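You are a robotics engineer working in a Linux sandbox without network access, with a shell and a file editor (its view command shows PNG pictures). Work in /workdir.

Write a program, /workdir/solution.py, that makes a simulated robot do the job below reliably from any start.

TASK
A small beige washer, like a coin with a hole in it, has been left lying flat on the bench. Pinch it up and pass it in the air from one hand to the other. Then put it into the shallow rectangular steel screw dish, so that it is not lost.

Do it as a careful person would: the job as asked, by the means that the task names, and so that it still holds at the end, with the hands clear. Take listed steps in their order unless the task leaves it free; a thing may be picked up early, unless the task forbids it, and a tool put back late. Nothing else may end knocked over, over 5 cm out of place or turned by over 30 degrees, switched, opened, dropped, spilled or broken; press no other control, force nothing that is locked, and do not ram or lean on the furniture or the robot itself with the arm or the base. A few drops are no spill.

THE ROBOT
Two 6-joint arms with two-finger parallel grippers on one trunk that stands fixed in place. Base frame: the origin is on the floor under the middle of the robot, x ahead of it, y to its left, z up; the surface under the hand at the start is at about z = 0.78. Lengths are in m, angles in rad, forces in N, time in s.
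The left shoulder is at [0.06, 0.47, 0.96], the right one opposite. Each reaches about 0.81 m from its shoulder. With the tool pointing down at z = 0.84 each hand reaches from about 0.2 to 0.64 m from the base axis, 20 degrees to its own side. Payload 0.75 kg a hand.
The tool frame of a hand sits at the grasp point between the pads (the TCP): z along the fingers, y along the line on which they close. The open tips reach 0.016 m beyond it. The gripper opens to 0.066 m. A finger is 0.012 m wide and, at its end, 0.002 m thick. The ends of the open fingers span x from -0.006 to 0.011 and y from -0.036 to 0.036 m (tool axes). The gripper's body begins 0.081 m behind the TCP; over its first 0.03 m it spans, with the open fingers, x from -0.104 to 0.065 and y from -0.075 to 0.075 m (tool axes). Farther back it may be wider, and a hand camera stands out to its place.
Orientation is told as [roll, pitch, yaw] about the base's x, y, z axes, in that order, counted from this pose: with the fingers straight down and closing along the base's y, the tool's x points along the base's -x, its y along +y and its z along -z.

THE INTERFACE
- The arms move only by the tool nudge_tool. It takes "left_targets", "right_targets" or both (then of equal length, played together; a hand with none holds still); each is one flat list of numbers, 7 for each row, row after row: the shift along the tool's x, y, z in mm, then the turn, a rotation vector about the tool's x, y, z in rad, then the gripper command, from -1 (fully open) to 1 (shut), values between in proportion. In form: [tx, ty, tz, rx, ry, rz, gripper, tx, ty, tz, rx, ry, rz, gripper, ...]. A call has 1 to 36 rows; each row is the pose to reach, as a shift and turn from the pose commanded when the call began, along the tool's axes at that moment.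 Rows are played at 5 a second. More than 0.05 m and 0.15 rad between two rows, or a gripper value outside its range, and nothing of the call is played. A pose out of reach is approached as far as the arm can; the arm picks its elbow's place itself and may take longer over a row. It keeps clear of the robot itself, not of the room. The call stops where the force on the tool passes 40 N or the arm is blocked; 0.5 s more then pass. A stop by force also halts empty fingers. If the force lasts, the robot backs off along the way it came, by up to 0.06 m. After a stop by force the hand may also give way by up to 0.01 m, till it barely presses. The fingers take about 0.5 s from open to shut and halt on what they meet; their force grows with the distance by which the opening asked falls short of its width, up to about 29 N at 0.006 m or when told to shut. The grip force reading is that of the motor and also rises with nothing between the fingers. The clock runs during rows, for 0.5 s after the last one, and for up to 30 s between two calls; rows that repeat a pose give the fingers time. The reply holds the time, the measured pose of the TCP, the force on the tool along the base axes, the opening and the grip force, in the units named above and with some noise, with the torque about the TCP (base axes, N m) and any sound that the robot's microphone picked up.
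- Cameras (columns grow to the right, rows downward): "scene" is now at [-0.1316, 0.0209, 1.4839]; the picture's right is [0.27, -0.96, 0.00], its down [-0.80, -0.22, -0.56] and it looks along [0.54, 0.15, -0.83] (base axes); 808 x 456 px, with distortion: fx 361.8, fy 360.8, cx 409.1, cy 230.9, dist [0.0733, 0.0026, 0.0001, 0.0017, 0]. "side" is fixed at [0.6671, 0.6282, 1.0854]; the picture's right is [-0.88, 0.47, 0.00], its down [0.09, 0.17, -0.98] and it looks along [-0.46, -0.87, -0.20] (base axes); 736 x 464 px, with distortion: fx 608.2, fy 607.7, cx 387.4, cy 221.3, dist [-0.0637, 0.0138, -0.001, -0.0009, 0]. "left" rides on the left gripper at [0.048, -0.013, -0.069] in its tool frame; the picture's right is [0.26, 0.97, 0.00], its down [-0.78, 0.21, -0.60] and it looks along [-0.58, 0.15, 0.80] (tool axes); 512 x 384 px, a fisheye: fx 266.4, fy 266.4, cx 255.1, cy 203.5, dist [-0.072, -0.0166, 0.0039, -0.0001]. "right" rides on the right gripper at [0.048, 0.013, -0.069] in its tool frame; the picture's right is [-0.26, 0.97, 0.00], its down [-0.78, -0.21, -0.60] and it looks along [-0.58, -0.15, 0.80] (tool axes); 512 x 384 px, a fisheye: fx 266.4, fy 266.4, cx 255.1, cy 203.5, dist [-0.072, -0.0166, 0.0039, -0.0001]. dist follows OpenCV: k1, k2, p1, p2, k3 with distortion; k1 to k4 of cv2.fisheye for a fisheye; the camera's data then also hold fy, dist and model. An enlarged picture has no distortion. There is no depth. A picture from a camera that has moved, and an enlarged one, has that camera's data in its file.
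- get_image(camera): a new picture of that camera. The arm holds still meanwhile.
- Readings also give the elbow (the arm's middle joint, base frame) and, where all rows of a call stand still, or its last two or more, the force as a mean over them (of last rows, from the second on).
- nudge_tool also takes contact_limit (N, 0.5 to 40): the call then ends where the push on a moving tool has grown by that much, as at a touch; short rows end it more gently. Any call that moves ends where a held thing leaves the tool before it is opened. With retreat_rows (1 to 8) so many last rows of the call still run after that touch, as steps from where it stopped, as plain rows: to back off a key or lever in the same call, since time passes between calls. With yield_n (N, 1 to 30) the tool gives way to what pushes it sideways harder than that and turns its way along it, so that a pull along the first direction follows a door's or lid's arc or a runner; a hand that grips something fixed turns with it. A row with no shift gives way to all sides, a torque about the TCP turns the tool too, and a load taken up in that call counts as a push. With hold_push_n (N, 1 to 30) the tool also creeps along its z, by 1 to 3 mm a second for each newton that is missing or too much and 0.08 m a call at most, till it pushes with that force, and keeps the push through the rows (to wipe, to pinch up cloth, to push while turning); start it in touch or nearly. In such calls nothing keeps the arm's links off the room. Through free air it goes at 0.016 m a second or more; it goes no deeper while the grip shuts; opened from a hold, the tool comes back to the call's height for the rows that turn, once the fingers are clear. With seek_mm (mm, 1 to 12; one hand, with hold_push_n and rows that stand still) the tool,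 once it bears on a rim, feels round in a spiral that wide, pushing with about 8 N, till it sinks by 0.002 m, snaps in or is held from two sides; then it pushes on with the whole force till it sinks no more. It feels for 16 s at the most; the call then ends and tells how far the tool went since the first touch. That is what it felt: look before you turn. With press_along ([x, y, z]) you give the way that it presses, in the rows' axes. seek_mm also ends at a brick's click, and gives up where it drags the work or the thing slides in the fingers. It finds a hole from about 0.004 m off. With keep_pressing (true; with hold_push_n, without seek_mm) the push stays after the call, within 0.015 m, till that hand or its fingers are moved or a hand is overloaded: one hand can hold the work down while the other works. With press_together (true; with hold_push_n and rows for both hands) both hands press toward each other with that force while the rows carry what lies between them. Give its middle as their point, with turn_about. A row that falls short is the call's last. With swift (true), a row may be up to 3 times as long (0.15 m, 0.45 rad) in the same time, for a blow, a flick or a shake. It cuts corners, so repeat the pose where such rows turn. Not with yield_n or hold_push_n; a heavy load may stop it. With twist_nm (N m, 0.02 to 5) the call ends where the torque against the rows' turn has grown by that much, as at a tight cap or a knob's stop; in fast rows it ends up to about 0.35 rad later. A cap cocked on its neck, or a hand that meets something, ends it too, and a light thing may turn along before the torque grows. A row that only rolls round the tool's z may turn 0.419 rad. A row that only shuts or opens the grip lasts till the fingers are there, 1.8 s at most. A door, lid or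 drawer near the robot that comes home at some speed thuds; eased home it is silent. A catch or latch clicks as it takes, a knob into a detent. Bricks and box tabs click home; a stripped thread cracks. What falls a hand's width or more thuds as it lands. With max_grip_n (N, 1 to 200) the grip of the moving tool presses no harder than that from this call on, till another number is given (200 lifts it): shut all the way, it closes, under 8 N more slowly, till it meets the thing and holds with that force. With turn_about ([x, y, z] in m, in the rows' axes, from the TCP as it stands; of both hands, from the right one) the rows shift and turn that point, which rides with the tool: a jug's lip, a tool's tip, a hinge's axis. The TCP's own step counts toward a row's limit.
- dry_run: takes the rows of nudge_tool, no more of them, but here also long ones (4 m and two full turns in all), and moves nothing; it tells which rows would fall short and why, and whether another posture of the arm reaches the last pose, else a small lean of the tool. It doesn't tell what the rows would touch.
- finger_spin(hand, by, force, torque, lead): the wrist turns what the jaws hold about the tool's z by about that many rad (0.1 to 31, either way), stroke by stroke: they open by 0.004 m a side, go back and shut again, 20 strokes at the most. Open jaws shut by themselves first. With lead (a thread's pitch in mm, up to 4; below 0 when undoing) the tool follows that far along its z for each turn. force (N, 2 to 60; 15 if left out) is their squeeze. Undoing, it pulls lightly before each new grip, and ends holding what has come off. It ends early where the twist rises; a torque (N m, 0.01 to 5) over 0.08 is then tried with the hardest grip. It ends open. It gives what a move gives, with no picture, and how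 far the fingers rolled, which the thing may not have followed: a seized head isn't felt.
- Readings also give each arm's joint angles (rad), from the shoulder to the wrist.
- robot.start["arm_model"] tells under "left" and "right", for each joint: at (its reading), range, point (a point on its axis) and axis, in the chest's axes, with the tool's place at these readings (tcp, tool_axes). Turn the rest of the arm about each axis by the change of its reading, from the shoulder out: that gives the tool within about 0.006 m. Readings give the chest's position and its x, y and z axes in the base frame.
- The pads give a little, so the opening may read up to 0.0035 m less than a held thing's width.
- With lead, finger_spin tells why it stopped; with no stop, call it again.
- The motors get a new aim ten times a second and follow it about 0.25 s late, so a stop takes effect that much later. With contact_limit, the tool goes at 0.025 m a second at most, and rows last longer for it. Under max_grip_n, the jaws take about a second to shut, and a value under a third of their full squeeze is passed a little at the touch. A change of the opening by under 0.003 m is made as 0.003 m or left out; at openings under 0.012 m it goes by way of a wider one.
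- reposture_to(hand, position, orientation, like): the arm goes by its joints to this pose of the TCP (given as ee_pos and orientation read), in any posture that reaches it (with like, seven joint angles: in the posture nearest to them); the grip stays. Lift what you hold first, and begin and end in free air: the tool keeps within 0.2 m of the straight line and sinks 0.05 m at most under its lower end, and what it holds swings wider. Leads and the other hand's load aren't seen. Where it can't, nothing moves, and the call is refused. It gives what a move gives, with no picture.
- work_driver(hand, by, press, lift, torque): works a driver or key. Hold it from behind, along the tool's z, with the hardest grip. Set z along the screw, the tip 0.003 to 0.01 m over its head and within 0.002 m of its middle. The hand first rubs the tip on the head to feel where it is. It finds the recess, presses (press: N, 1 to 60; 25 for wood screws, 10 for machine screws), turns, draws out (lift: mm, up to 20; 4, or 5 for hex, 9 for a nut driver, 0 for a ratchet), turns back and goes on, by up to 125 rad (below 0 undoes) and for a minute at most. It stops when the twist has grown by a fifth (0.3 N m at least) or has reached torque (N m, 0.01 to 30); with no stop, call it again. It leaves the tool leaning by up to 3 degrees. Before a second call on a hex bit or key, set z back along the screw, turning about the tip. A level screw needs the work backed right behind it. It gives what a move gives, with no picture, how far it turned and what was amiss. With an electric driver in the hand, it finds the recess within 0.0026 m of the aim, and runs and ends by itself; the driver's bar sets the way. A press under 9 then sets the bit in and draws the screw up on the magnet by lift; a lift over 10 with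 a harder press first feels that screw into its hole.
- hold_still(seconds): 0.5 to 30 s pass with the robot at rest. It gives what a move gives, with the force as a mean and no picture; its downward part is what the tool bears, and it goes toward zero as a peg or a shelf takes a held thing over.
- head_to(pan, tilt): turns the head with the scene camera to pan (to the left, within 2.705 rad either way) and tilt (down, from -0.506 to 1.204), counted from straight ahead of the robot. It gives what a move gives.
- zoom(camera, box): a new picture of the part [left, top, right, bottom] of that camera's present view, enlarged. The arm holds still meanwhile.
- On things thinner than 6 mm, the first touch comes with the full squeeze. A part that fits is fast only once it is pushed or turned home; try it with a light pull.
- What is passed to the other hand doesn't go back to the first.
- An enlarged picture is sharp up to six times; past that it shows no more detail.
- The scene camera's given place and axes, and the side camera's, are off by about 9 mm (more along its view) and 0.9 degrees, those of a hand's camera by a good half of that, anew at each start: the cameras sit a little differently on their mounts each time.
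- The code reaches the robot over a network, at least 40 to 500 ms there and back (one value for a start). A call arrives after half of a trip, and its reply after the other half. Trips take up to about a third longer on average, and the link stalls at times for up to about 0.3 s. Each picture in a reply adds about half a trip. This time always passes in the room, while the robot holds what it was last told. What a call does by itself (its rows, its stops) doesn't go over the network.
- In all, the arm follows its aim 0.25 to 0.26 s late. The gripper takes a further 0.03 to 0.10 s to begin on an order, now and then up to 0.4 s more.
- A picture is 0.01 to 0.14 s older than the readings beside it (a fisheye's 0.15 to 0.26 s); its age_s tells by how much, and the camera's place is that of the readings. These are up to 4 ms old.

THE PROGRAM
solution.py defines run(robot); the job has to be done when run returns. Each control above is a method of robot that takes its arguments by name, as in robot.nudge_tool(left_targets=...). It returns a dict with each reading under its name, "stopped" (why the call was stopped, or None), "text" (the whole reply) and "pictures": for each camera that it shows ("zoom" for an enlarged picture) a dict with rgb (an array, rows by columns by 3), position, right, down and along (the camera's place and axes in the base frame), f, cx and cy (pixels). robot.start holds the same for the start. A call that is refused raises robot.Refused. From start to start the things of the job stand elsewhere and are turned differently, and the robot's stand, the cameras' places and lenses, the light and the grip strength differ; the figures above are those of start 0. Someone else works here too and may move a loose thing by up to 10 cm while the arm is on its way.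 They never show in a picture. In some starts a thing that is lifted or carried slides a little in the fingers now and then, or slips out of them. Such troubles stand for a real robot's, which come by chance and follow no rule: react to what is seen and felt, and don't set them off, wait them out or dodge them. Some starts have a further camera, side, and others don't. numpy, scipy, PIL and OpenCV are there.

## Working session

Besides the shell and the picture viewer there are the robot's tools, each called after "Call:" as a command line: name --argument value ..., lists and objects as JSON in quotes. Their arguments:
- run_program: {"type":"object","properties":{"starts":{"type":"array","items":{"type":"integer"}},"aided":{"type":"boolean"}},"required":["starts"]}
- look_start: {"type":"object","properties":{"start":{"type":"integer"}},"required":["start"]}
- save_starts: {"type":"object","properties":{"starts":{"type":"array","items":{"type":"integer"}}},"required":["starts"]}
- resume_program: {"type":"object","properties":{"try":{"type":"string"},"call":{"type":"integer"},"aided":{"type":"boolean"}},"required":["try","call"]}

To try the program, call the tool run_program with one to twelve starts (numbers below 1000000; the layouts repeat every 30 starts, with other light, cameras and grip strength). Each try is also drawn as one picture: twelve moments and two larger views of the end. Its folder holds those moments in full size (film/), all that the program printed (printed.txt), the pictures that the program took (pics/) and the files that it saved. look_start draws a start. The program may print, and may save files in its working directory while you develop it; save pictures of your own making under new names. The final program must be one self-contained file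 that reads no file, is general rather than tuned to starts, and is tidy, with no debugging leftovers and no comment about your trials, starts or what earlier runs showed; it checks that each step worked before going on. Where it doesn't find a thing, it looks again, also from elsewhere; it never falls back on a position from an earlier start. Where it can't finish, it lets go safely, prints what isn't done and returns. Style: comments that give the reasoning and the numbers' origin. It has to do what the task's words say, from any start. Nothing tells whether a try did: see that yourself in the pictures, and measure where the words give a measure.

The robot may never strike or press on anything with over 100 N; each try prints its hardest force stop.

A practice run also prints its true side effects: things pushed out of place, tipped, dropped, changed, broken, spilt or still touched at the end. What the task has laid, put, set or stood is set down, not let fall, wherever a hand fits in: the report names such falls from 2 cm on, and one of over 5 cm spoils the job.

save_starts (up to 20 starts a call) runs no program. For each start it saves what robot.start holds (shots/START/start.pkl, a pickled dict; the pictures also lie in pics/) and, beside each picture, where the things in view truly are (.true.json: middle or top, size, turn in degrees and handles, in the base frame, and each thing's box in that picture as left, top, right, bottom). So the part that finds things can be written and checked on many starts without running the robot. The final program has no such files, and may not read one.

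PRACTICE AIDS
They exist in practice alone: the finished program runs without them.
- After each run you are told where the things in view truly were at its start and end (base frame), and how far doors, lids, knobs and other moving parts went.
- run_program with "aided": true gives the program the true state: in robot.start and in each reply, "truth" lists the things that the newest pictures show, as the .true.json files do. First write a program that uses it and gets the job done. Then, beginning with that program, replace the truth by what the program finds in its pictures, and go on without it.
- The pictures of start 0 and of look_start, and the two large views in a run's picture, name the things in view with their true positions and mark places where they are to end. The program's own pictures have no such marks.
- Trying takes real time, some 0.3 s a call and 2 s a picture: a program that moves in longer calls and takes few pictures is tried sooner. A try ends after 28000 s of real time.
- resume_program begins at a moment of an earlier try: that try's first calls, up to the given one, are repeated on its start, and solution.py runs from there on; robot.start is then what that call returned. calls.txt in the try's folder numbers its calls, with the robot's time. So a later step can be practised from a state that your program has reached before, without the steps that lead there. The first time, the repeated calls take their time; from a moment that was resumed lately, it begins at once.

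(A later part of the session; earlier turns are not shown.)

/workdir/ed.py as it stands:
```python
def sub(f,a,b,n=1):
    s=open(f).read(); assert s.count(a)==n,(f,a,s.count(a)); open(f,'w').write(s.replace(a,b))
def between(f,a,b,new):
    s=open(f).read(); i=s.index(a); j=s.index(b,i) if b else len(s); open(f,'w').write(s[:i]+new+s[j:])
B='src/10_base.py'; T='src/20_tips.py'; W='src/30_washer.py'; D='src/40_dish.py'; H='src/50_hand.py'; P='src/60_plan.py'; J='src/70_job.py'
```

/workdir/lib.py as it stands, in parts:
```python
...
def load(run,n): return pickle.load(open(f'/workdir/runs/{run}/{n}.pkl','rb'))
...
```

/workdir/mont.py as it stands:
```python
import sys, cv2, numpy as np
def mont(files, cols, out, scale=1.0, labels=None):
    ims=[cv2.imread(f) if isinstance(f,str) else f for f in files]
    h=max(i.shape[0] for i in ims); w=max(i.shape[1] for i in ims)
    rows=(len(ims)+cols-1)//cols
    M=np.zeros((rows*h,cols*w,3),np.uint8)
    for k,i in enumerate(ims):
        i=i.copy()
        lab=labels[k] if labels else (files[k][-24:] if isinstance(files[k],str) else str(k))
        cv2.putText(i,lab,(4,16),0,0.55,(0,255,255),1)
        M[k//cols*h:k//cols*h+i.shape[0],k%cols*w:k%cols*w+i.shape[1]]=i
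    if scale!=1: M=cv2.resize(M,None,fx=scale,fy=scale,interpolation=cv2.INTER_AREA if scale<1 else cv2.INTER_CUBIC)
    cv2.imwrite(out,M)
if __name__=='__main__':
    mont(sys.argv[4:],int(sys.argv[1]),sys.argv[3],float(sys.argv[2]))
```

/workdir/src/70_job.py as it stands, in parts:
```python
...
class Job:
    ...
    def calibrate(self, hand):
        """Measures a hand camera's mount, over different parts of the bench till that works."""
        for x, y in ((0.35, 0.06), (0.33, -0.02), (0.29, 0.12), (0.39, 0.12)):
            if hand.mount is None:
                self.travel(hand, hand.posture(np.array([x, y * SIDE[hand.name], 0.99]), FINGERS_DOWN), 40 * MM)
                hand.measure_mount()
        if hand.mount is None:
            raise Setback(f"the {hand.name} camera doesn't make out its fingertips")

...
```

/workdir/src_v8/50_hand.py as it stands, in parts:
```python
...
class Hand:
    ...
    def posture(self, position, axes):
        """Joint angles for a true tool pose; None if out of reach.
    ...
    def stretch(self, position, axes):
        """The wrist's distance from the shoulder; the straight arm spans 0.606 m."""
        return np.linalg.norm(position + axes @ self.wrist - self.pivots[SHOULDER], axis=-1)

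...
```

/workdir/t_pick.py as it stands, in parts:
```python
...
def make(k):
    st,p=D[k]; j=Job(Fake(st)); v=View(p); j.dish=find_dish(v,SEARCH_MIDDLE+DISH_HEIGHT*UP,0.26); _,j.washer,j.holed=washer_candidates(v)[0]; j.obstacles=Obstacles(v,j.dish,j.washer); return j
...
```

```bash
cd /workdir && cat src/10_base* src/50_hand* 
```

```text
from contextlib import suppress
from itertools import chain, product

import cv2
import numpy as np
from scipy import ndimage
from scipy.optimize import least_squares
from scipy.signal import fftconvolve
from scipy.spatial.distance import cdist
from scipy.spatial.transform import Rotation

DEBUG = {}  #dbg
MM = 1e-3
UP = np.array([0.0, 0.0, 1.0])
SIDE = {"left": 1.0, "right": -1.0}

# ---- The robot (task sheet; finger outline measured in enlarged pictures) ----
BENCH_Z = 0.78
FULL_OPENING = 66 * MM
FINGERS_DOWN = np.diag([-1.0, 1.0, -1.0])   # the tool's axes at roll = pitch = yaw = 0
TIP = np.array([2.5, 0.0, 16.0]) * MM       # midway between the fingers' ends, tool axes
TIP_HALF_WIDTH = 5.0 * MM                   # a finger ends in a flat edge 10 mm long ...
TIP_THICKNESS = 1.6 * MM                    # ... and this thick

# ---- The things (measured in enlarged pictures) ----
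WASHER_RADIUS = 9.0 * MM
WASHER_THICKNESS = 3.0 * MM
HOLE_RADIUS = 2.88 * MM
# The edges round its rim, each as mean radius and depth behind the face that is looked at.
# One face is chamfered and shows the hole; the other looks like a plain disc.
HOLED_FACE = np.array([[8.23, 0.0], [8.885, 0.65]]) * MM
PLAIN_FACE = np.array([[8.885, 0.0], [8.885, 2.35]]) * MM
DISH_SIZE = np.array([100.0, 70.0]) * MM    # over the rim
DISH_CORNER = 11 * MM
DISH_HEIGHT = 14 * MM
DISH_FLOOR = 3 * MM                         # of the floor above the bench

# The part of the bench that either hand can reach.
SEARCH_MIDDLE = np.array([0.45, 0.0, BENCH_Z])
SEARCH_HALF_SIZE = np.array([0.24, 0.34])

FIRST_LOOK = 110 * MM       # clear of things even if the head's estimate is 35 mm out
STAND_OFF = 70 * MM         # the same for the hands, each of which may be 25 mm out
PICKING_OPENING = 31 * MM   # 6.5 mm to spare on either side
TAKING_OPENING = 40 * MM    # passes outside the giving fingers, wherever they are
TAKING_DEPTH = 7.5 * MM     # of the washer's near face behind the taking fingertips


class Setback(Exception):
    """A step didn't work; the text tells why."""


class Upright(Setback):
    """What was taken for the lying washer turns out to stand on its rim."""


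# --------------------------------------------------------------------------
# Geometry and cameras
# --------------------------------------------------------------------------

def unit(v):
    v = np.asarray(v, float)
    return v / np.linalg.norm(v, axis=-1, keepdims=True)


def turn(rotvec):
    return cv2.Rodrigues(np.asarray(rotvec, float))[0]


def rotvec_of(R):
    return Rotation.from_matrix(R).as_rotvec()


def turn_between(a, b):
    """The smallest rotation that takes direction a to direction b."""
    axis = np.cross(a, b)
    sine = np.linalg.norm(axis)
    return turn(axis / max(sine, 1e-12) * np.arctan2(sine, a @ b))


def frame(z, x):
    """Axes (as columns) with this z, and with x as near to the given one as can be."""
    z = unit(z)
    x = unit(x - z * (z @ x))
    return np.column_stack([x, np.cross(z, x), z])


def heading(angle):
    angle = np.asarray(angle, float)
    return np.stack([np.cos(angle), np.sin(angle), np.zeros_like(angle)], -1)


class View:
    """A picture with its camera, placed in whichever frame the caller works in."""

    def __init__(self, picture, position=None, axes=None):
        self.picture = picture
        self.rgb = np.asarray(picture["rgb"], np.float32)
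        self.size = np.array(self.rgb.shape[1::-1])
        self.focal = np.array([picture["f"], picture.get("fy", picture["f"])])
        self.centre = np.array([picture["cx"], picture["cy"]])
        if position is None:
            position = picture["position"]
            axes = frame(picture["along"], np.asarray(picture["right"], float))
        self.position, self.axes = np.asarray(position, float), axes

    def placed(self, position, axes):
        return View(self.picture, position, axes)

    def project(self, points):
        """Pixels of points, with OpenCV's lens models where the picture has distortion."""
        seen = (points - self.position) @ self.axes
        xy = seen[..., :2] / np.maximum(seen[..., 2:], 1e-4)
        k = self.picture.get("dist")
        if k is not None:
            r2 = np.sum(xy ** 2, -1, keepdims=True) + 1e-12
            if self.picture.get("model") == "fisheye":
                angle = np.arctan(np.sqrt(r2))
                xy = xy * angle / np.sqrt(r2) * np.polyval([*k[::-1], 1.0], angle ** 2)
            else:   # the tangential terms are under half a pixel
                xy = xy * np.polyval([k[4], k[1], k[0], 1.0], r2)
        return xy * self.focal + self.centre

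    def shows(self, pixels, margin=1):
        return np.all((pixels >= margin) & (pixels < self.size - 1 - margin), -1)

    def smoothed(self, sigma):
        return cv2.GaussianBlur(self.rgb, (0, 0), sigma)


def sample(image, pixels):
    """The image's values at pixels of any shape."""
    at = [pixels[..., 1], pixels[..., 0]]
    if image.ndim == 2:
        return ndimage.map_coordinates(image, at, order=1, mode="nearest")
    return np.stack([sample(image[..., c], pixels) for c in range(image.shape[2])], -1)


class Plan:
    """A view redrawn square-on to a plane, so that things there have their true size and shape."""

    def __init__(self, view, middle, axes, half_size, pitch):
        self.axes, self.pitch = axes, pitch
        half = np.round(np.broadcast_to(half_size, 2) / pitch).astype(int)
        self.origin = middle - axes[:, :2] @ half * pitch
        self.points = self.point(np.stack(np.meshgrid(np.arange(2 * half[0] + 1), np.arange(2 * half[1] + 1)), -1))
        pixels = view.project(self.points).astype(np.float32)
        self.valid = view.shows(pixels)
        # Smooth as much as the redrawing shrinks, so that grain averages out.
        shrink = pitch * view.focal[0] / np.linalg.norm(middle - view.position)
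        self.rgb = cv2.remap(view.smoothed(max(0.4, 0.4 * shrink)), pixels, None,
                             cv2.INTER_LINEAR, borderMode=cv2.BORDER_REPLICATE)
        self.grey = self.rgb.mean(-1)

    def point(self, cells):
        return self.origin + np.asarray(cells) * self.pitch @ self.axes[:, :2].T

    def cell(self, points):
        return (points - self.origin) @ self.axes[:, :2] / self.pitch


def colours(plan):
    """Brightness, lack of green, and blue over red, as logarithms."""
    log = np.log(plan.rgb + 10)
    return np.array([log.mean(-1), log @ np.float32([0.5, -1, 0.5]), log[..., 2] - log[..., 0]])


def against_bench(plan, bench=None):
    """A plan's colours less the bench's, which is olive and fills most of it, or of the second plan.

    Shadows and the camera's colour cast hardly change the last two.
    """
    bench = bench or plan
    reference = colours(bench)[:, bench.valid]
    lit = reference[0] >= np.median(reference[0])
    return colours(plan) - np.median(reference[:, lit], 1)[:, None, None]


def peaks(score, spacing, count):
    """Cells (column, row) of the highest local maxima, best first."""
    rows, columns = np.nonzero((score == ndimage.maximum_filter(score, spacing)) & (score > 0))
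    best = np.argsort(-score[rows, columns])[:count]
    return np.column_stack([columns[best], rows[best]])


def peak_position(values, index):
    """Where each row's peak at index lies between the samples, by a parabola."""
    index = np.clip(index, 1, values.shape[1] - 2)
    before, at, after = (values[np.arange(len(index)), index + i] for i in (-1, 0, 1))
    return index + np.clip(0.5 * (before - after) / np.minimum(before - 2 * at + after, -1e-9), -1, 1)


# --------------------------------------------------------------------------
# One arm with its fingers and camera
# --------------------------------------------------------------------------

WAIST, SHOULDER, ELBOW, ROLL, PITCH, SPIN = range(6)


def lifted(q, angle):
    """A posture raised from the shoulder: about 6 mm for each 0.01 rad, and always within reach."""
    return None if q is None else q - angle * np.eye(6)[SHOULDER]


def zoom(robot, camera, view, points):
    """An enlarged picture of the part of a view that holds these points."""
    pixels = view.project(np.asarray(points))
    box = np.clip(np.r_[pixels.min(0), pixels.max(0)], 0, np.tile(view.size, 2)).astype(int)
    if min(box[2:] - box[:2]) < 16:
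        raise Setback("what was to be looked at is out of the camera's view")
    return robot.zoom(camera=camera, box=box.tolist())["pictures"]["zoom"]


def square_about(view, point, half_size):
    """Corners of a square round a point, facing the camera."""
    corners = np.array([[1, 1, 0], [1, -1, 0], [-1, 1, 0], [-1, -1, 0]]) * half_size
    return point + corners @ frame(point - view.position, view.axes[:, 0]).T


class Hand:
    """Moves one arm joint by joint, since that is where its friction sits."""

    TURNING = [0, 1, 3, 4, 5, 6]   # of the seven angles read, the third is fixed
    # Where each joint comes to rest, less its aim, after turning down and after turning up
    # (rad, measured). The shoulder's 45 mrad are 25 mm at the tool.
    LAG = np.array([[3, 33, 11, 6, 7, 4], [-3, -12, -4, -6, -7, -4]]) * 1e-3

    def __init__(self, robot, readings, name):
        self.robot, self.readings, self.name = robot, readings, name
        model = robot.start["arm_model"][name]
        chest = np.array(robot.start["chest axes"]).T
        origin = np.array(robot.start["chest position"])
        self.zero = np.array(model["at"])[self.TURNING]
        self.limits = np.array(model["range"])[self.TURNING].T
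        self.pivots = np.array(model["point"])[self.TURNING] @ chest.T + origin
        self.hinges = unit(np.array(model["axis"])[self.TURNING] @ chest.T)
        tool = chest @ np.array(model["tool_axes"]).T
        self.tcp, self.tool = chest @ model["tcp"] + origin, frame(tool[:, 2], tool[:, 0])
        self.wrist = (self.pivots[PITCH] - self.tcp) @ self.tool
        self.body = body_points(name)
        self.aim = self.zero.copy()
        self.partner = None
        self.aim_known = True
        self.lag = self.LAG.copy()
        self.grip = -1.0
        self.skew = np.eye(3)   # the tool's true axes in those that are read
        self.mount = None       # the camera's place and axes in the tool frame, once measured

    # ---- Kinematics ----

    def forward(self, q, point=(0, 0, 0)):
        """A point of the tool, the tool's axes and their Jacobian, and the joints' places."""
        R, shift, hinges, pivots = np.eye(3), np.zeros(3), [], []
        for hinge, pivot, angle in zip(self.hinges, self.pivots, q - self.zero):
            hinges.append(R @ hinge)
            pivots.append(R @ pivot + shift)
            R = R @ turn(hinge * angle)
            shift = pivots[-1] - R @ pivot
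        axes = R @ self.tool
        place = R @ self.tcp + shift + axes @ point
        return place, axes, np.vstack([np.cross(hinges, place - pivots).T, np.transpose(hinges)]), pivots

    def solve(self, position, axes, q):
        """Joint angles near q at which the tool is read in this pose; None if there are none."""
        wrist = position + axes @ self.wrist
        for _ in range(60):
            place, now, jacobian, _ = self.forward(q, self.wrist)
            error = np.r_[wrist - place, rotvec_of(axes @ now.T)]
            if np.abs(error).max() < 1e-6:
                return q
            q = q + np.clip(np.linalg.solve(jacobian.T @ jacobian + 1e-6 * np.eye(6), jacobian.T @ error), -0.4, 0.4)
        return None

    def posture(self, position, axes):
        """Joint angles for a true tool pose; None if out of reach.

        The wrist always bends the same way, so no move passes through its straight position,
        where the robot would choose the joint angles differently.
        """
        q = self.solve(position, axes @ self.skew.T, self.zero)
        if q is None:
            return None
        if np.sin(q[PITCH]) < 0:
            q = q * [1, 1, 1, 1, -1, 1] + np.array([0, 0, 0, 1, 0, 1]) * np.pi
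        q = (q + np.pi) % (2 * np.pi) - np.pi
        return q if self.leeway(q) > 0.05 and q[PITCH] > 0.2 else None

    def leeway(self, q):
        return min(np.min(q - self.limits[0]), np.min(self.limits[1] - q))

    def within_limits(self, q):
        return np.clip(q, self.limits[0] + 0.04, self.limits[1] - 0.04)

    def stretch(self, position, axes):
        """The wrist's distance from the shoulder; the straight arm spans 0.606 m."""
        return np.linalg.norm(position + axes @ self.wrist - self.pivots[SHOULDER], axis=-1)

    # ---- Readings ----

    @property
    def opening(self):
        return self.readings[self.name + "_opening"]

    def tip_height(self):
        return self.forward(self.joints(), TIP)[0][2] - BENCH_Z

    def read_pose(self):
        orientation = Rotation.from_euler("xyz", self.readings[self.name + "_orientation"])
        return np.array(self.readings[self.name + "_ee_pos"]), orientation.as_matrix() @ FINGERS_DOWN

    def pose(self):
        position, axes = self.read_pose()
        return position, axes @ self.skew

    def joints(self):
        """The joint angles; they are read in steps of 1.5 mrad, so the TCP's reading refines them."""
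        q = np.array(self.readings[self.name + "_joint angles"])[self.TURNING]
        place, _, jacobian, _ = self.forward(q)
        return q + np.linalg.pinv(jacobian[:3], 0.02) @ (self.read_pose()[0] - place)

    # ---- Moving ----

    def play(self, corners, pace=25 * MM, pause=1):
        """Takes the joints' aim along straight stretches through these corners."""
        aims = [self.aim]
        for corner in corners:
            start = aims[-1]
            motion = np.abs([self.forward(q)[2] @ (corner - start) for q in (start, (start + corner) / 2, corner)])
            # A row may be 50 mm and 0.15 rad long.
            steps = int(max(np.linalg.norm(motion[:, :3], axis=1).max() / pace,
                            np.linalg.norm(motion[:, 3:], axis=1).max() / 0.12)) + 1
            aims += list(np.linspace(start, corner, steps + 1)[1:])
        aims = aims[1:] + aims[-1:] * pause
        for first in range(0, len(aims), 36):
            position, axes = self.forward(self.aim)[:2]
            rows = [np.r_[(p - position) @ axes / MM, rotvec_of(axes.T @ R), self.grip]
                    for p, R, _, _ in map(self.forward, aims[first:first + 36])]
            reply = self.robot.nudge_tool(**{self.name + "_targets": np.ravel(rows).tolist()})
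            self.readings.update(reply)
            self.aim = aims[first + len(rows) - 1]
            if reply["stopped"] or np.abs(self.joints() - self.aim).max() > 0.15:
                dbg('STOP', reply['stopped'], self.joints() - self.aim)  #dbg
                # At a stop the robot drops the aims of both arms for what it measures.
                for hand in (self, self.partner) if reply["stopped"] else (self,):
                    hand.aim, hand.aim_known = hand.joints(), False
                raise Setback(f"the {self.name} arm didn't finish its move ({reply['stopped'] or 'it fell short'})")
            if "out of reach" in reply["text"]:
                # A tool that bears on something and is turned over 0.05 rad off its aim counts as
                # out of reach: the robot keeps the aim's position and takes over the measured axes.
                aim = self.solve(self.forward(self.aim)[0], self.read_pose()[1], self.aim)
                dbg('SHORT', reply['text'][reply['text'].find('out of reach'):][:170], aim - self.aim)  #dbg
                self.aim = self.joints() if aim is None else aim

    def retake_aim(self):
        """Rows count from the last aim. Where that is in doubt, a move to a given pose sets it anew."""
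        aim = self.within_limits(lifted(self.joints(), 0.06))
        position, axes = self.forward(aim)[:2]
        orientation = Rotation.from_matrix(axes @ FINGERS_DOWN).as_euler("xyz")
        with suppress(self.robot.Refused):
            self.readings.update(self.robot.reposture_to(
                hand=self.name, position=position.tolist(), orientation=orientation.tolist(),
                like=np.insert(aim, 2, 0.0).tolist()))
            self.aim, self.aim_known = aim, True
        dbg('retake', self.name, self.aim_known, (self.joints() - aim) * 1e3)  #dbg

    def move(self, *postures, joints=range(6), pace=25 * MM, touching=False):
        """Takes joints through these postures, aiming past each by their lag. The others keep their aim."""
        at, corners = self.joints(), [self.aim]
        for goal in postures:
            if goal is None:
                raise Setback(f"the {self.name} arm can't reach where it has to go")
            moving = np.isin(range(6), joints) & (np.abs(goal - at) > 0.002)
            way = (goal > at).astype(int), range(6)
            # The slack is taken up first, so that all joints set off together.
            corners += [np.where(moving, q - self.lag[way], corners[-1]) for q in (at, goal)]
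            slid, at = moving & (np.abs(goal - at) > 0.012), np.where(moving, goal, at)
        self.play(corners[1:], pace)
        if not touching:   # the lag changes with the posture; a joint that slid tells its present one
            seen = np.clip(self.joints() - self.aim, self.LAG[way] - 0.015, self.LAG[way] + 0.015)
            self.lag[way] += 0.7 * slid * (seen - self.lag[way])
        dbg('  move', self.name, 'err mrad', (self.joints() - goal) * 1e3 * moving, 'tip', (self.forward(self.joints(), TIP)[0] - self.forward(goal, TIP)[0]) * 1e3, 'F', self.readings[self.name + '_wrist_force'])  #dbg

    def trim(self, goal, joints, senses=1.0):
        """A small correction. A joint at rest sticks and then jumps by 10 mrad, so it takes a run-up."""
        self.move(goal - 0.022 * senses, goal, joints=joints)

    def lift(self, angle):
        self.move(self.within_limits(lifted(self.joints(), angle)), joints=[SHOULDER], pace=12 * MM)

    def rise(self, height):
        """Leaves the bench from the shoulder, then goes straight up, as that alone would swing the hand outward."""
        position, axes = self.pose()
        goal = self.posture(position + height * UP, axes)
        if goal is None:
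            self.lift(height / 0.6)
        else:
            self.move(lifted(self.joints(), 0.025), goal, pace=12 * MM)

    def steered(self, point, target, joints):
        """The posture in which a tool point is at the target, by turning three joints only."""
        q = self.joints()
        for _ in range(3):
            place, _, jacobian, _ = self.forward(q, self.skew @ point)
            q[joints] += np.clip(np.linalg.solve(jacobian[:3, joints], target - place), -0.2, 0.2)
        return self.within_limits(q)

    def set_opening(self, width):
        self.grip = 1 - 2 * width / FULL_OPENING
        self.play([], pause=3)

    def shut(self):
        """Shuts in steps, as the first pad to touch would knock the washer over at full speed."""
        for width in (28, 22, 18, 0):
            self.set_opening(width * MM)

    def holds_washer(self):
        """Shut on the washer alone, the opening reads its width less the pads' give of up to 3.5 mm."""
        return self.grip == 1 and 0 < 2 * WASHER_RADIUS - self.opening < 4 * MM

    # ---- Looking ----

    def measure_mount(self):
        """Finds the camera's true place from the fingertips, twice over. They need a light background."""
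        nominal = camera_mount(self.name)
        whole, mounts = View(self.robot.start["pictures"][self.name], *nominal), []
        for opening in (TAKING_OPENING, PICKING_OPENING):
            self.set_opening(opening)
            picture = zoom(self.robot, self.name, whole, square_about(whole, TIP, opening / 2 + 25 * MM))
            mounts.append(locate_camera(View(picture, *nominal), self.opening))
            dbg(' mount', self.name, mounts[-1] and ((mounts[-1][0] - nominal[0]) @ nominal[1] * 1e3, (TIP - mounts[-1][0]) @ mounts[-1][1] * 1e3))  #dbg
            if mounts[-1] is None:
                return
        tips = [(TIP - place) @ axes for place, axes in mounts]
        if np.linalg.norm(tips[0] - tips[1]) < 2 * MM:
            self.mount = mounts[1][0] + mounts[1][1] @ (tips[1] - tips[0]) / 2, mounts[1][1]

    def camera(self):
        """The camera's place and axes in the base frame, such that it sees the fingertips truly."""
        (position, axes), (place, facing) = self.pose(), self.mount
        return position + axes @ place, axes @ facing

    def look(self):
        return View(self.robot.get_image(camera=self.name)["pictures"][self.name], *self.camera())

    def look_closely(self, point, half_size):
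        whole = View(self.robot.start["pictures"][self.name], *self.camera())
        return View(zoom(self.robot, self.name, whole, square_about(whole, point, half_size)), *self.camera())

    def measure_washer(self, centre, normal, doubt, holed):
        """Centre and normal of the washer's face, if it is within `doubt` of where it's expected."""
        view = self.look_closely(centre, WASHER_RADIUS + 3 * MM + doubt)
        case('washer', view.position, view.axes, centre, [normal], doubt, holed)  #dbg
        found = find_washer(view, centre, [normal], doubt, holed)
        dbg('   seen', found and ((found[0] - self.pose()[0]) @ self.pose()[1] * 1e3, np.degrees(found[1] @ self.pose()[1]), (found[0] - centre) * 1e3), DEBUG.get('n'))  #dbg
        return found

    def measure_held(self, centre, normal, holed):
        """The same in the tool frame, for a washer in the fingers; it may have tipped between the pads."""
        position, axes = self.pose()
        view = self.look_closely(position + axes @ centre, WASHER_RADIUS + 10 * MM).placed(*self.mount)
        normals = [turn([0, tipped, 0]) @ normal for tipped in np.radians([0, 14, -14, 28, -28, 42, -42])]
        case('washer', view.position, view.axes, centre, normals, 6 * MM, holed)  #dbg
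        found = find_washer(view, centre, normals, 6 * MM, holed)
        dbg('   held', found and ((found[0] - TIP) * 1e3, np.degrees(found[1]), (found[0] - centre) * 1e3), DEBUG.get('n'))  #dbg
        return found
```

```bash
cd /workdir && cat src/60_plan* src/20_tips*; cat t_pick.py; cat build.sh
```

```text
# --------------------------------------------------------------------------
# Choosing postures and ways
# --------------------------------------------------------------------------

TOUCHING = 10.0   # the scale of the costs below


def finger_points(opening):
    """Points on the corners of the fingers, which widen by 18 degrees and thicken by 25."""
    return np.array([TIP + [sx * min(TIP_HALF_WIDTH + 0.33 * back, 25 * MM), sy * (opening / 2 + out), -back]
                     for back in np.array([0, 7, 14, 25, 40, 60, 80]) * MM
                     for out in (0, min(TIP_THICKNESS + 0.45 * back, 25 * MM))
                     for sx in (-1, 0, 1) for sy in (-1, 1)])


def body_points(name):
    """Points on the rest of the hand: its camera, its rails, the bracket opposite and the wrist."""
    boxes = [((0, 65), (0, -28 * SIDE[name]), (-100, -55)), ((-30, 30), (-75, 75), (-125, -81)),
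             ((-104, 0), (-30, 30), (-140, -81)), ((-35, 35), (-35, 35), (-235, -125))]
    return np.concatenate([np.stack(np.meshgrid(*(np.linspace(*span, 4) for span in box)), -1).reshape(-1, 3)
                           for box in boxes]) * MM


def shortfall(value, wanted, scale):
    return (max(wanted - value, 0.0) / scale) ** 2


def hand_points(hand, q, opening):
    """The points of a hand's fingers and of its body, and its forearm's middle line, in a posture."""
    position, axes, _, pivots = hand.forward(q)
    fingers, body = (position + points @ (axes @ hand.skew).T for points in (finger_points(opening), hand.body))
    return fingers, body, np.linspace(pivots[ELBOW], pivots[PITCH], 10)


def crowding(hand, q, opening, obstacles):
    """A cost for how near the arm comes to things; 0 with room to spare, about TOUCHING at a touch.

    The fingertips are steered by sight and need little room. The rest of the arm is
    up to 20 mm from where it is read, and the forearm is 60 mm thick.
    """
    fingers, body, forearm = hand_points(hand, q, opening)
    (fingers_low, fingers_tall), (body_low, body_tall), (_, forearm_tall) = (
        [gap.min() for gap in obstacles.gaps(points)] for points in (fingers, body, forearm))
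    body_tall = min(body_tall, forearm_tall - 30 * MM)
    return (shortfall(fingers_low, 9 * MM, 3 * MM)
            + shortfall(min(body_low, body[:, 2].min() - BENCH_Z), 28 * MM, 8 * MM)
            + shortfall(fingers_tall, 40 * MM, 13 * MM) + shortfall(body_tall, 45 * MM, 13 * MM)
            + shortfall(min(fingers_tall, body_tall), 5 * MM, 0.8 * MM))   # what is tall could topple


class Reach:
    """A way to hold the hand down at the bench: turned by yaw, leaning about the closing line."""

    def __init__(self, yaw, lean):
        self.yaw = yaw
        self.lean = lean  #dbg
        self.axes = turn(yaw * UP) @ FINGERS_DOWN @ turn([0, lean, 0])
        # A leaning finger stands on a corner. Counted inward from that, its pad comes within
        # 1.2 mm of the bench, and so covers half of the washer's rim, between these bounds.
        slopes = np.tan([np.radians(72) - abs(lean), max(abs(lean), 0.01)])
        bounds = np.minimum(1.2 * MM / slopes, 2 * TIP_HALF_WIDTH) * [-1, 1]
        self.slack = min(np.ptp(bounds) / 2 - 0.3 * MM, 2.2 * MM)
        # The point of the tool that is to stand on the bench, under the washer's middle.
        side = -1.0 if lean > 0 else 1.0
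        self.foot = TIP + [side * TIP_HALF_WIDTH, 0, 0] - side * bounds.mean() * turn([0, -lean, 0])[:, 0]

    def position(self, spot, back=0.0):
        """The TCP's place with the foot on the spot, or drawn back from it along the fingers.

        Drawn back, it also leaves the spot a little to the camera's side, clear of the fingers.
        """
        return spot - self.axes @ (self.foot + [0.15 * back, 0, back])

    def posture(self, hand, spot, back=0.0):
        return hand.posture(self.position(spot, back), self.axes)


def choose_reach(hand, spot, obstacles, failed=(), yaws=np.radians(np.arange(0, 360, 15)), pinching=False):
    """The easiest Reach to a spot on the bench, and its cost. It avoids the yaws that have failed."""
    best = (np.inf, None)
    leans = sorted(np.radians(np.arange(-40, 31, 5)), key=abs)
    for lean, yaw in product(leans, yaws):
        reach = Reach(yaw, lean)
        # A leaning pad covers less of the washer's rim. With the camera's side up, the camera
        # also sees the washer square-on, and so tells its tilt less well.
        cost = (lean / np.radians(12 if pinching or lean > 0 else 18)) ** 2
        cost += 2 * sum(np.cos(yaw - other) > 0.9 for other in failed)
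        # Near full stretch the arm is at its softest, and there is no room to correct.
        stretch = max(hand.stretch(reach.position(spot, back), reach.axes) for back in (0, FIRST_LOOK))
        cost += shortfall(-stretch, -0.55, 0.017)
        if cost >= best[0] or stretch > 0.6:
            continue
        postures = [reach.posture(hand, spot, back) for back in (0, FIRST_LOOK)]
        if any(q is None for q in postures):
            continue
        # The first look is reached unseen, so there the room counts threefold.
        for q, weight in zip(postures, (1, 3)):
            cost += weight * crowding(hand, q, PICKING_OPENING, obstacles) + shortfall(hand.leeway(q), 0.4, 0.2)
        # Whatever else lay between the fingertips would be pinched along with the washer.
        between = spot + np.linspace(-0.5, 0.5, 11)[:, None] * PICKING_OPENING * reach.axes[:, 1]
        cost += shortfall(obstacles.room(between), 6 * MM, 0.9 * MM) + 0.05 * postures[0][SPIN] ** 2
        if pinching and obstacles.dish.outside(spot) < 0:   # fingers that come to stand on its rim get no lower
            fingers = hand_points(hand, postures[0], PICKING_OPENING)[0]
            cost += shortfall(-obstacles.dish.into_wall(fingers), MM, 1.5 * MM)
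        if cost < best[0]:
            best = (cost, reach)
    return best


def risk(hand, q, obstacles):
    """The crowding of an arm on its way, where the other hand and the bench count too."""
    own, other = hand_points(hand, q, hand.opening), hand_points(hand.partner, hand.partner.joints(), FULL_OPENING)
    return (crowding(hand, q, hand.opening, obstacles) + shortfall(own[0][:, 2].min(), BENCH_Z + 50 * MM, 15 * MM)
            + shortfall(cdist(np.concatenate(own), np.concatenate(other)).min(), 60 * MM, 18 * MM))


def travel(hand, goal, obstacles, pace=25 * MM):
    """Moves to a posture, lifted from the shoulder on the way by as little as keeps it clear."""
    if goal is None:
        raise Setback(f"the {hand.name} arm can't reach where it has to go")
    if hand.tip_height() < 50 * MM:
        hand.rise(70 * MM)
    start, ways = hand.joints(), []
    for lift in (0.0, 0.1, 0.2, 0.35, 0.5):
        corners = [start, hand.within_limits(lifted(start, lift)), hand.within_limits(lifted(goal, lift)), goal]
        path = np.concatenate([np.linspace(a, b, int(np.abs(b - a).max() / 0.08) + 2)
                               for a, b in zip(corners, corners[1:])])
        ways.append((max(risk(hand, q, obstacles) for q in path) + lift, corners[1:] if lift else [goal]))
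    cost, way = min(ways, key=lambda way: way[0])
    dbg('  travel', hand.name, [round(w[0], 1) for w in ways], 'ends', risk(hand, start, obstacles), risk(hand, goal, obstacles), goal)  #dbg
    if cost > risk(hand, start, obstacles) + 0.7 * TOUCHING:
        raise Setback(f"there is no clear way for the {hand.name} arm")
    hand.move(*way, pace=pace)


def way_down(hand, q, goal, obstacles):
    """Postures from q toward pointing down with the fingertips at a goal, as far as there is room.

    The washer is carried low and flat wherever it can be: should it slip, it then stays
    where it lands, while one that falls on edge from high up rolls away.
    """
    place, axes = hand.forward(q, TIP)[:2]
    shift, step, way = (goal - place) / 6, turn(rotvec_of(turn_between(axes[:, 2], -UP)) / 6), [q]
    for _ in range(6):
        for tips, turned in ((place + shift, step @ axes), (place, step @ axes), (place + shift, axes)):
            position = tips - turned @ TIP
            q = hand.solve(position, turned, way[-1])
            if (q is not None and hand.leeway(q) > 0.1 and q[PITCH] > 0.3 and hand.stretch(position, turned) < 0.59
                    and risk(hand, q, obstacles) < 0.3 * TOUCHING):
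                place, axes = tips, turned
                way.append(q)
                break
    dbg('  way_down', hand.name, len(way), way[-1], place, np.degrees(np.arccos(min(1, -axes[2, 2]))))  #dbg
    return way


def choose_meeting(giver, taker, held, normal, clearing, obstacles, failed):
    """Where the hands meet: the giver's posture there, the taker's axes, and a name for the choice.

    They meet tip to tip along the washer's axis, their closing lines at right angles, so
    that each has two free sides of the rim. `held` and `normal` tell where the washer is
    in the giver's tool frame. In case it slips, they meet low and above free bench.
    """
    toward_taker = np.array([0, -SIDE[giver.name], 0])
    offsets = np.array([*product((0, -0.04, -0.08), np.arange(-0.12, 0.21, 0.02), np.arange(0.19, 0.35, 0.03))])
    best = (np.inf,)
    for offset, roll in product(offsets, (-1, 1)):
        # Toward the robot the bench ends, so that way counts most.
        cost = (offset[0] / 0.06) ** 2 + (offset[1] / 0.15) ** 2 + 8 * offset[2]
        cost += shortfall(obstacles.room(clearing + offset * [1, 1, 0]), 45 * MM, 30 * MM)
        cost += sum(roll == other_roll and abs(offset[1] - other_y) < 0.1 for other_roll, other_y in failed)
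        if cost >= best[0]:
            continue
        # Both cameras look from above, one from either side.
        giver_axes = frame(toward_taker, UP + [roll, 0, 0]) @ frame(-normal, np.eye(3)[0]).T
        taker_axes = frame(-toward_taker, UP - [roll, 0, 0])
        postures = [(hand, hand.posture(clearing + offset - axes @ (point + [0, 0, back]), axes))
                    for hand, axes, point in ((giver, giver_axes, held), (taker, taker_axes, TIP))
                    for back in (0, STAND_OFF)]
        if any(q is None for _, q in postures):
            continue
        # The wrists need room to turn, and must be bent for their roll to move the fingertips.
        cost += sum(crowding(hand, q, TAKING_OPENING, obstacles) + shortfall(hand.leeway(q), 0.6, 0.2)
                    + shortfall(q[PITCH], 0.7, 0.2) for hand, q in postures)
        if cost < best[0]:
            best = (cost, postures[0][1], taker_axes, (roll, offset[1]))
            DEBUG['meeting'] = (round(cost, 1), clearing + offset - BENCH_Z * UP, roll, [round(hand.stretch(*hand.forward(q)[:2]), 3) for hand, q in postures])  #dbg
    dbg('   meeting', DEBUG.get('meeting'))  #dbg
    if best[0] > 2 * TOUCHING:
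        raise Setback("there is no free place for the hands to meet")
    return best[1:]

# --------------------------------------------------------------------------
# Seeing the fingertips
# --------------------------------------------------------------------------

def camera_mount(hand):
    """Place and axes of a hand's camera in its tool frame, as the task sheet gives them."""
    s = SIDE[hand]
    return (np.array([48.0, -13.0 * s, -69.5]) * MM,
            frame([-0.577, 0.153 * s, 0.802], np.array([0.256 * s, 0.967, 0.0])))


def fingertip_outline(opening):
    """Points on the last 12 mm of the fingers' outline as their camera sees it, with tangents."""
    points, tangents = [], []
    for s in (1, -1):
        far = TIP + [-TIP_HALF_WIDTH, s * opening / 2, 0]
        near = TIP + [TIP_HALF_WIDTH, s * opening / 2, 0]
        outer = near + [0, s * TIP_THICKNESS, 0]
        corners = [far + 12 * MM * np.array([-0.334, s * 0.09, -1]), far, near, outer,
                   outer + 12 * MM * np.array([0.192, s * 0.45, -1])]
        for a, b, count in zip(corners, corners[1:], (12, 10, 2, 12)):
            for t in np.arange(1, count + 1) / (count + 1):
                points.append(a + (b - a) * t)
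                tangents.append(s * unit(b - a))
    return np.array(points), np.array(tangents)


def outline_in(view, points, tangents):
    """An outline's pixels, and there its outward normals."""
    pixels = view.project(points)
    along = unit(view.project(points + 0.1 * MM * tangents) - pixels)
    return pixels, np.stack([along[..., 1], -along[..., 0]], -1)


def locate_camera(view, opening):
    """The camera's true place and axes in the tool frame, from the dark fingertips in its picture.

    view stands at the nominal mount. Returns None unless both fingers' outlines fit.
    """
    points, tangents = fingertip_outline(opening)
    grey = view.smoothed(0.8).mean(-1)
    # Coarse: the mount is off by up to 15 mm across the view and 30 mm along it. Both fingers
    # have to stand out, and one bright edge mustn't outweigh the rest, hence log and clip.
    log = np.log(grey + 10)
    across = np.arange(-15.4, 15.5, 0.7) * MM
    best, shift = -1.0, None
    for depth in np.arange(-30, 30.1, 1.5) * MM:
        shifts = np.stack(np.meshgrid(across, across, [depth]), -1).reshape(-1, 3) @ view.axes.T
        pixels, normals = outline_in(view, points[::2] - shifts[:, None], tangents[::2])
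        step = np.clip(sample(log, pixels + 4 * normals) - sample(log, pixels - 4 * normals), -0.5, 0.5)
        score = step.reshape(len(shifts), 2, -1).mean(2).min(1)
        if score.max() > best:
            best, shift = score.max(), shifts[score.argmax()]

    def moved(x):
        return view.placed(view.position + x[:3] * MM, turn(x[3:] * MM) @ view.axes)

    x = np.r_[shift / MM, 0, 0, 0]
    for reach in (8, 4, 3):
        pixels, normals = outline_in(moved(x), points, tangents)
        offsets = np.arange(-reach, reach + 0.1, 0.25)
        rise = np.gradient(sample(grey, pixels[:, None] + normals[:, None] * offsets[:, None]), axis=1)
        edges = pixels + normals * offsets[rise.argmax(1)][:, None]
        usable = view.shows(edges, reach) & (rise.max(1) > 0.5)

        def misfit(x):
            return np.sum((moved(x).project(points) - edges) * normals, 1) * usable

        # The mount's axes are off by about 9 mrad; edges are good to half a pixel.
        x = least_squares(lambda x: np.r_[misfit(x) / 0.5, x[3:] / 9], x, loss="soft_l1").x
    fitting = (usable & (np.abs(misfit(x)) < 1.2)).reshape(2, -1).mean(1)
    return (moved(x).position, moved(x).axes) if fitting.min() > 0.6 else None

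from lib import *
class Fake:
    def __init__(s,st): s.start=st
runs={}
for d in sorted(glob.glob('runs/0*')):
    if int(d[5:8])>=17 and os.path.exists(d+'/cases.pkl') and os.path.exists(d+'/start.pkl'): runs[int(d.split('start')[1])%30]=d[5:]
jobs=[]
if os.path.exists('jobs.pkl'): D=pickle.load(open('jobs.pkl','rb'))
else:
    D={}
    for k,run in sorted(runs.items()):
        L=load(run,'log'); n=[n for n,kind,a in load(run,'cases') if kind=='survey'][0]; D[k]=(load(run,'start'),picture(L,n))
    pickle.dump(D,open('jobs.pkl','wb'))
def make(k):
    st,p=D[k]; j=Job(Fake(st)); v=View(p); j.dish=find_dish(v,SEARCH_MIDDLE+DISH_HEIGHT*UP,0.26); _,j.washer,j.holed=washer_candidates(v)[0]; j.obstacles=Obstacles(v,j.dish,j.washer); return j
if __name__=='__main__':
  src=open('src/60_plan.py').read(); fn=src[src.index('def choose_reach'):src.index('def risk')]
  for k in D:
    j=make(k); o=[]
    exec(fn); hc=[j.handicap(h) for h in j.hands]
    for f in (fn,fn.replace('12 if lean > 0 else 18','10')):
        exec(f); r=[choose_reach(h,j.washer,j.obstacles) for h in j.hands]
        tot=[c+h/8+10*(h>7) for (c,_),h in zip(r,hc)]; i=int(np.argmin(tot)); c,re=r[i]
        o.append('%s %3.0f st%.3f c%.1f (other %s)'%('LR'[i],np.degrees(re.lean),j.hands[i].stretch(re.position(j.washer),re.axes),c,r[1-i][1] and '%.0f c%.1f'%(np.degrees(r[1-i][1].lean),r[1-i][0])))
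    print(k,(j.washer[:2]*1e3).round(),'hc%.1f'%hc[0],' | '.join(o))
#!/bin/bash
# build.sh [final]
cd /workdir
if [ "$1" = final ]; then cat src/[0-9]*.py | grep -v '#dbg$' > solution.py; else cat src/[0-9]*.py dev.py > solution.py; fi
python3 -c "import ast;ast.parse(open('solution.py').read())" && wc -l solution.py
```

```bash
cd /workdir && ./build.sh && cat > t_cal.py <<'EOF'
from t_pick import *
for k in list(D)[:30:3]:
    j=make(k); o=[]
    for h in j.hands:
        for x,y,z in ((0.35,0.06,0.99),(0.33,-0.02,0.99),(0.29,0.12,0.99),(0.39,0.12,0.99),(0.27,0.05,0.97),(0.3,0.03,0.95),(0.33,0.18,0.99),(0.25,0.3,1.1)):
            p=np.array([x,y*SIDE[h.name],z]); q=h.posture(p,FINGERS_DOWN)
            o.append('%.3f/%s'%(h.stretch(p,FINGERS_DOWN), '  - ' if q is None else '%.2f'%q[ELBOW]))
    print(k,np.round(j.hands[0].pivots[SHOULDER],3),' '.join(o[:8]),'|',' '.join(o[8:]))
EOF
python3 t_cal.py
```

```text
1609 solution.py
0 [0.06 0.47 0.96] 0.552/1.04 0.605/0.32 0.478/1.52 0.533/1.19 0.514/1.31 0.536/1.17 0.458/1.62 0.425/1.78 | 0.552/1.04 0.605/0.30 0.478/1.52 0.533/1.19 0.514/1.31 0.536/1.17 0.458/1.62 0.425/1.78
3 [0.06 0.47 0.96] 0.552/1.04 0.605/0.32 0.478/1.52 0.533/1.19 0.514/1.31 0.536/1.17 0.458/1.62 0.425/1.78 | 0.552/1.04 0.605/0.31 0.478/1.52 0.533/1.19 0.514/1.31 0.536/1.17 0.458/1.62 0.425/1.78
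6 [0.06 0.47 0.96] 0.552/1.04 0.605/0.30 0.478/1.52 0.533/1.18 0.515/1.31 0.536/1.17 0.458/1.62 0.425/1.78 | 0.552/1.04 0.605/0.31 0.478/1.52 0.533/1.19 0.514/1.31 0.536/1.17 0.458/1.62 0.425/1.78
9 [0.06 0.47 0.96] 0.552/1.04 0.605/0.31 0.478/1.52 0.533/1.19 0.514/1.31 0.536/1.17 0.458/1.62 0.425/1.78 | 0.552/1.04 0.605/0.31 0.478/1.52 0.533/1.19 0.514/1.31 0.536/1.17 0.458/1.62 0.425/1.78
12 [0.06 0.47 0.96] 0.552/1.04 0.605/0.30 0.478/1.52 0.533/1.18 0.514/1.31 0.536/1.17 0.458/1.62 0.425/1.78 | 0.553/1.04 0.605/0.29 0.478/1.52 0.533/1.18 0.515/1.31 0.536/1.16 0.458/1.62 0.425/1.78
15 [0.06 0.47 0.96] 0.552/1.04 0.605/0.31 0.478/1.52 0.533/1.19 0.514/1.31 0.536/1.17 0.458/1.62 0.425/1.78 | 0.552/1.04 0.605/0.32 0.478/1.52 0.533/1.19 0.514/1.31 0.536/1.17 0.458/1.62 0.425/1.78
18 [0.06 0.47 0.96] 0.552/1.04 0.605/0.31 0.478/1.52 0.533/1.19 0.514/1.31 0.536/1.17 0.458/1.62 0.425/1.78 | 0.552/1.04 0.605/0.31 0.478/1.52 0.533/1.19 0.514/1.31 0.536/1.17 0.458/1.62 0.425/1.78
21 [0.06 0.47 0.96] 0.552/1.04 0.605/0.31 0.478/1.52 0.533/1.19 0.514/1.31 0.536/1.17 0.458/1.62 0.425/1.78 | 0.553/1.04 0.605/0.30 0.478/1.52 0.533/1.18 0.515/1.31 0.536/1.16 0.458/1.62 0.425/1.78
24 [0.06 0.47 0.96] 0.552/1.04 0.605/0.31 0.478/1.52 0.533/1.19 0.514/1.31 0.536/1.17 0.458/1.62 0.425/1.78 | 0.552/1.04 0.605/0.32 0.478/1.52 0.533/1.19 0.514/1.31 0.536/1.17 0.458/1.62 0.425/1.78
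27 [0.06 0.47 0.96] 0.552/1.04 0.605/0.32 0.478/1.52 0.533/1.19 0.514/1.31 0.536/1.17 0.458/1.62 0.425/1.78 | 0.552/1.04 0.605/0.31 0.478/1.52 0.533/1.19 0.514/1.31 0.536/1.17 0.458/1.62 0.425/1.78
```

```bash
cd /workdir && cat lib.py dev.py | head -80; grep -h "meeting (" runs/03[0-5]*/dbg.txt runs/02*/dbg.txt | sed 's/.*\[\(.*\)\])/\1/' | tr -d 'np.float64()' | head -0; grep -h "meeting (" runs/03[0-5]*/dbg.txt | head -5
```

```text
import pickle,time,sys,glob,os
VERB=[False]
def dbg(*a):
    if VERB[0]: print(*a)
def case(*a): pass
for f in sorted(glob.glob('/workdir/src/[0-9]*.py')): exec(compile(open(f).read(),f,'exec'))
from mont import mont
np.set_printoptions(linewidth=220,suppress=True,precision=2)
def load(run,n): return pickle.load(open(f'/workdir/runs/{run}/{n}.pkl','rb'))
def picture(log,i): return list(log[i-1][3]['pictures'].values())[0]
def overlay(v,size=320):
    D=DEBUG; c=D['pose'][0]; u=v.project(c); k=int(14*MM*v.focal[0]/np.linalg.norm(c-v.position)); s=size/(2*k)
    im=cv2.getRectSubPix(np.ascontiguousarray(v.picture['rgb'][...,::-1]),(2*k,2*k),(float(u[0]),float(u[1]))); im=cv2.resize(im,(size,size))
    for rr,m in zip(D['rays'],D['mis']):
        for p,e in zip(v.project(v.position+rr),m): cv2.circle(im,tuple(int(a) for a in np.round((p-u+k)*s-0.5)),1,(0,255,0) if abs(e)<0.12e-3 else (0,0,255),-1)
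    return im
def dish_overlay(v,r):
    im=np.ascontiguousarray(v.picture['rgb'][...,::-1]).copy(); A=frame(UP,heading(r[2]))
    a=np.radians(np.arange(0,360,3)); d=heading(a); lo,hi=np.zeros(len(a)),np.full(len(a),0.08)
    for _ in range(20):
        m=(lo+hi)/2; o=off_rim(d*m[:,None])>0; hi=np.where(o,m,hi); lo=np.where(o,lo,m)
    for p in v.project(r[1]+(d*lo[:,None])@A.T): cv2.circle(im,tuple(int(x) for x in np.round(np.clip(p,-9,2000))),1,(0,0,255),-1)
    return im

# ---- development wrapper ----
import pickle, traceback, time
_out = []
_rob = [None]
def dbg(*a):
    with np.printoptions(precision=3 if any(isinstance(x,(list,tuple)) for x in a) else 2, suppress=True, linewidth=250, legacy='1.25'):
        _out.append('[%d] ' % len(_rob[0].log) + ' '.join('%.4g' % x if isinstance(x, (float, np.floating)) else str(x) for x in a))
_cases = []
def case(kind, *a): _cases.append((len(_rob[0].log), kind, a))
class Logged:
    def __init__(s, r): s.r = r; s.start = r.start; s.Refused = r.Refused; s.log = []
    def __getattr__(s, n):
        def f(**k):
            o = getattr(s.r, n)(**k); s.log.append((n, '', k, o)); return o
        return f
_run = run
def run(robot):
    r = _rob[0] = Logged(robot); t = time.process_time()
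    try: _run(r)
    except Exception:
        _out.append(traceback.format_exc()); print(_out[-1][-300:])
    finally:
        dbg('cpu', time.process_time() - t)
        open('dbg.txt', 'w').write('\n'.join(_out) + '\n'); pickle.dump(r.log, open('log.pkl', 'wb')); pickle.dump(_cases, open('cases.pkl', 'wb')); pickle.dump(robot.start, open('start.pkl', 'wb'))
[38]    meeting (2.7, array([ 0.361, -0.02 ,  0.34 ]), -1, [0.433, 0.407, 0.435, 0.395])
[35]    meeting (2.7, array([0.347, 0.   , 0.31 ]), -1, [0.462, 0.445, 0.403, 0.363])
[160]    meeting (2.5, array([0.347, 0.04 , 0.31 ]), 1, [0.456, 0.423, 0.382, 0.347])
[184]    meeting (2.5, array([0.347, 0.04 , 0.31 ]), 1, [0.461, 0.428, 0.382, 0.347])
[209]    meeting (2.5, array([0.347, 0.04 , 0.31 ]), -1, [0.376, 0.34, 0.431, 0.387])
```

```bash
cd /workdir && cat > t_elb.py <<'EOF'
import pickle,glob,numpy as np
out=[]
for d in sorted(glob.glob('runs/0*')):
    if int(d[5:8])<24: continue
    try: L=pickle.load(open(d+'/log.pkl','rb'))
    except Exception: continue
    m=(9,None,None)
    for i,(n,_,k,o) in enumerate(L):
        for h in ('left','right'):
            q=o.get(h+'_joint angles')
            if q is not None and q[3]<m[0]: m=(q[3],h,i+1,len(L),np.round(o[h+'_ee_pos'],3).tolist())
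    out.append((m,d))
for m,d in sorted(out,key=lambda x:x[0][0])[:25]: print(d,m)
print(len(out))
EOF
python3 t_elb.py
```

```text
runs/039_start130 (0.243, 'right', 16, 91, [0.33, 0.02, 0.986])
runs/031_start106 (0.258, 'right', 12, 83, [0.329, 0.021, 0.99])
runs/028_start27 (0.314, 'right', 17, 187, [0.33, 0.02, 0.988])
runs/033_start15 (0.464, 'left', 283, 482, [0.495, -0.063, 0.884])
runs/033_start0 (0.511, 'right', 502, 508, [0.505, 0.058, 0.846])
runs/031_start103 (0.534, 'right', 75, 251, [0.498, -0.153, 0.924])
runs/032_start15 (0.539, 'left', 489, 507, [0.424, -0.076, 0.904])
runs/029_start21 (0.56, 'right', 63, 131, [0.388, 0.095, 0.873])
runs/032_start0 (0.639, 'right', 85, 231, [0.465, -0.012, 0.911])
runs/025_start55 (0.658, 'right', 82, 100, [0.456, -0.007, 0.905])
runs/029_start22 (0.658, 'right', 49, 120, [0.384, 0.095, 0.87])
runs/029_start24 (0.663, 'left', 66, 136, [0.385, 0.001, 0.906])
runs/034_start0 (0.667, 'left', 71, 77, [0.384, 0.002, 0.905])
runs/033_start25 (0.682, 'right', 111, 156, [0.546, 0.027, 0.854])
runs/035_start2 (0.696, 'right', 99, 161, [0.48, -0.011, 0.848])
runs/025_start52 (0.705, 'left', 36, 78, [0.396, 0.0, 0.859])
runs/034_start25 (0.705, 'left', 33, 86, [0.508, 0.085, 0.912])
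runs/032_start2 (0.707, 'left', 122, 189, [0.397, 0.002, 0.86])
runs/035_start0 (0.733, 'right', 146, 253, [0.507, 0.036, 0.864])
runs/027_start8 (0.735, 'right', 141, 260, [0.393, 0.053, 0.86])
runs/032_start16 (0.745, 'right', 59, 248, [0.353, 0.102, 0.897])
runs/027_start19 (0.747, 'left', 188, 233, [0.391, -0.0, 0.864])
runs/035_start16 (0.756, 'right', 96, 293, [0.417, 0.089, 0.909])
runs/028_start5 (0.764, 'left', 158, 176, [0.372, 0.001, 0.905])
runs/026_start0 (0.768, 'left', 36, 177, [0.387, 0.001, 0.866])
40
```

```bash
cd /workdir && python3 - <<'EOF'
from ed import *
sub(J,'''        for x, y in ((0.35, 0.06), (0.33, -0.02), (0.29, 0.12), (0.39, 0.12)):
''','''        # At each place the elbow is bent by 1 rad or more; a nearly straight arm sags through and stalls.
        for x, y in ((0.35, 0.06), (0.27, 0.04), (0.29, 0.13), (0.39, 0.12)):
''')
EOF
./build.sh; sed -i 's/(0.27,0.05,0.97)/(0.27,0.04,0.99)/' t_cal.py; python3 t_cal.py | head -2; python3 - <<'EOF'
import sys; sys.path.insert(0,'/workdir')
from lib import *
ims=[]
for run in ('039_start130','031_start106','028_start27'):
    try: L=load(run,'log')
    except Exception as e: print(e); continue
    for i,(n,_,k,o) in enumerate(L[:30]):
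        if n=='zoom' and k['camera']=='right':
            ims.append(cv2.resize(np.ascontiguousarray(o['pictures']['zoom']['rgb'][...,::-1]),(300,225))); print(run,i+1)
            if len(ims)%4==0: break
    while len(ims)%4: ims.append(np.zeros((225,300,3),np.uint8))
cv2.imwrite('v/cal.png',np.vstack([np.hstack(ims[i:i+4]) for i in range(0,len(ims),4)]))
EOF
```

```text
1610 solution.py
0 [0.06 0.47 0.96] 0.552/1.04 0.605/0.32 0.478/1.52 0.533/1.19 0.531/1.20 0.536/1.17 0.458/1.62 0.425/1.78 | 0.552/1.04 0.605/0.30 0.478/1.52 0.533/1.19 0.531/1.20 0.536/1.17 0.458/1.62 0.425/1.78
3 [0.06 0.47 0.96] 0.552/1.04 0.605/0.32 0.478/1.52 0.533/1.19 0.531/1.20 0.536/1.17 0.458/1.62 0.425/1.78 | 0.552/1.04 0.605/0.31 0.478/1.52 0.533/1.19 0.531/1.20 0.536/1.17 0.458/1.62 0.425/1.78
039_start130 14
039_start130 17
039_start130 19
039_start130 22
031_start106 8
031_start106 11
031_start106 13
028_start27 14
028_start27 16
028_start27 19
028_start27 21
```

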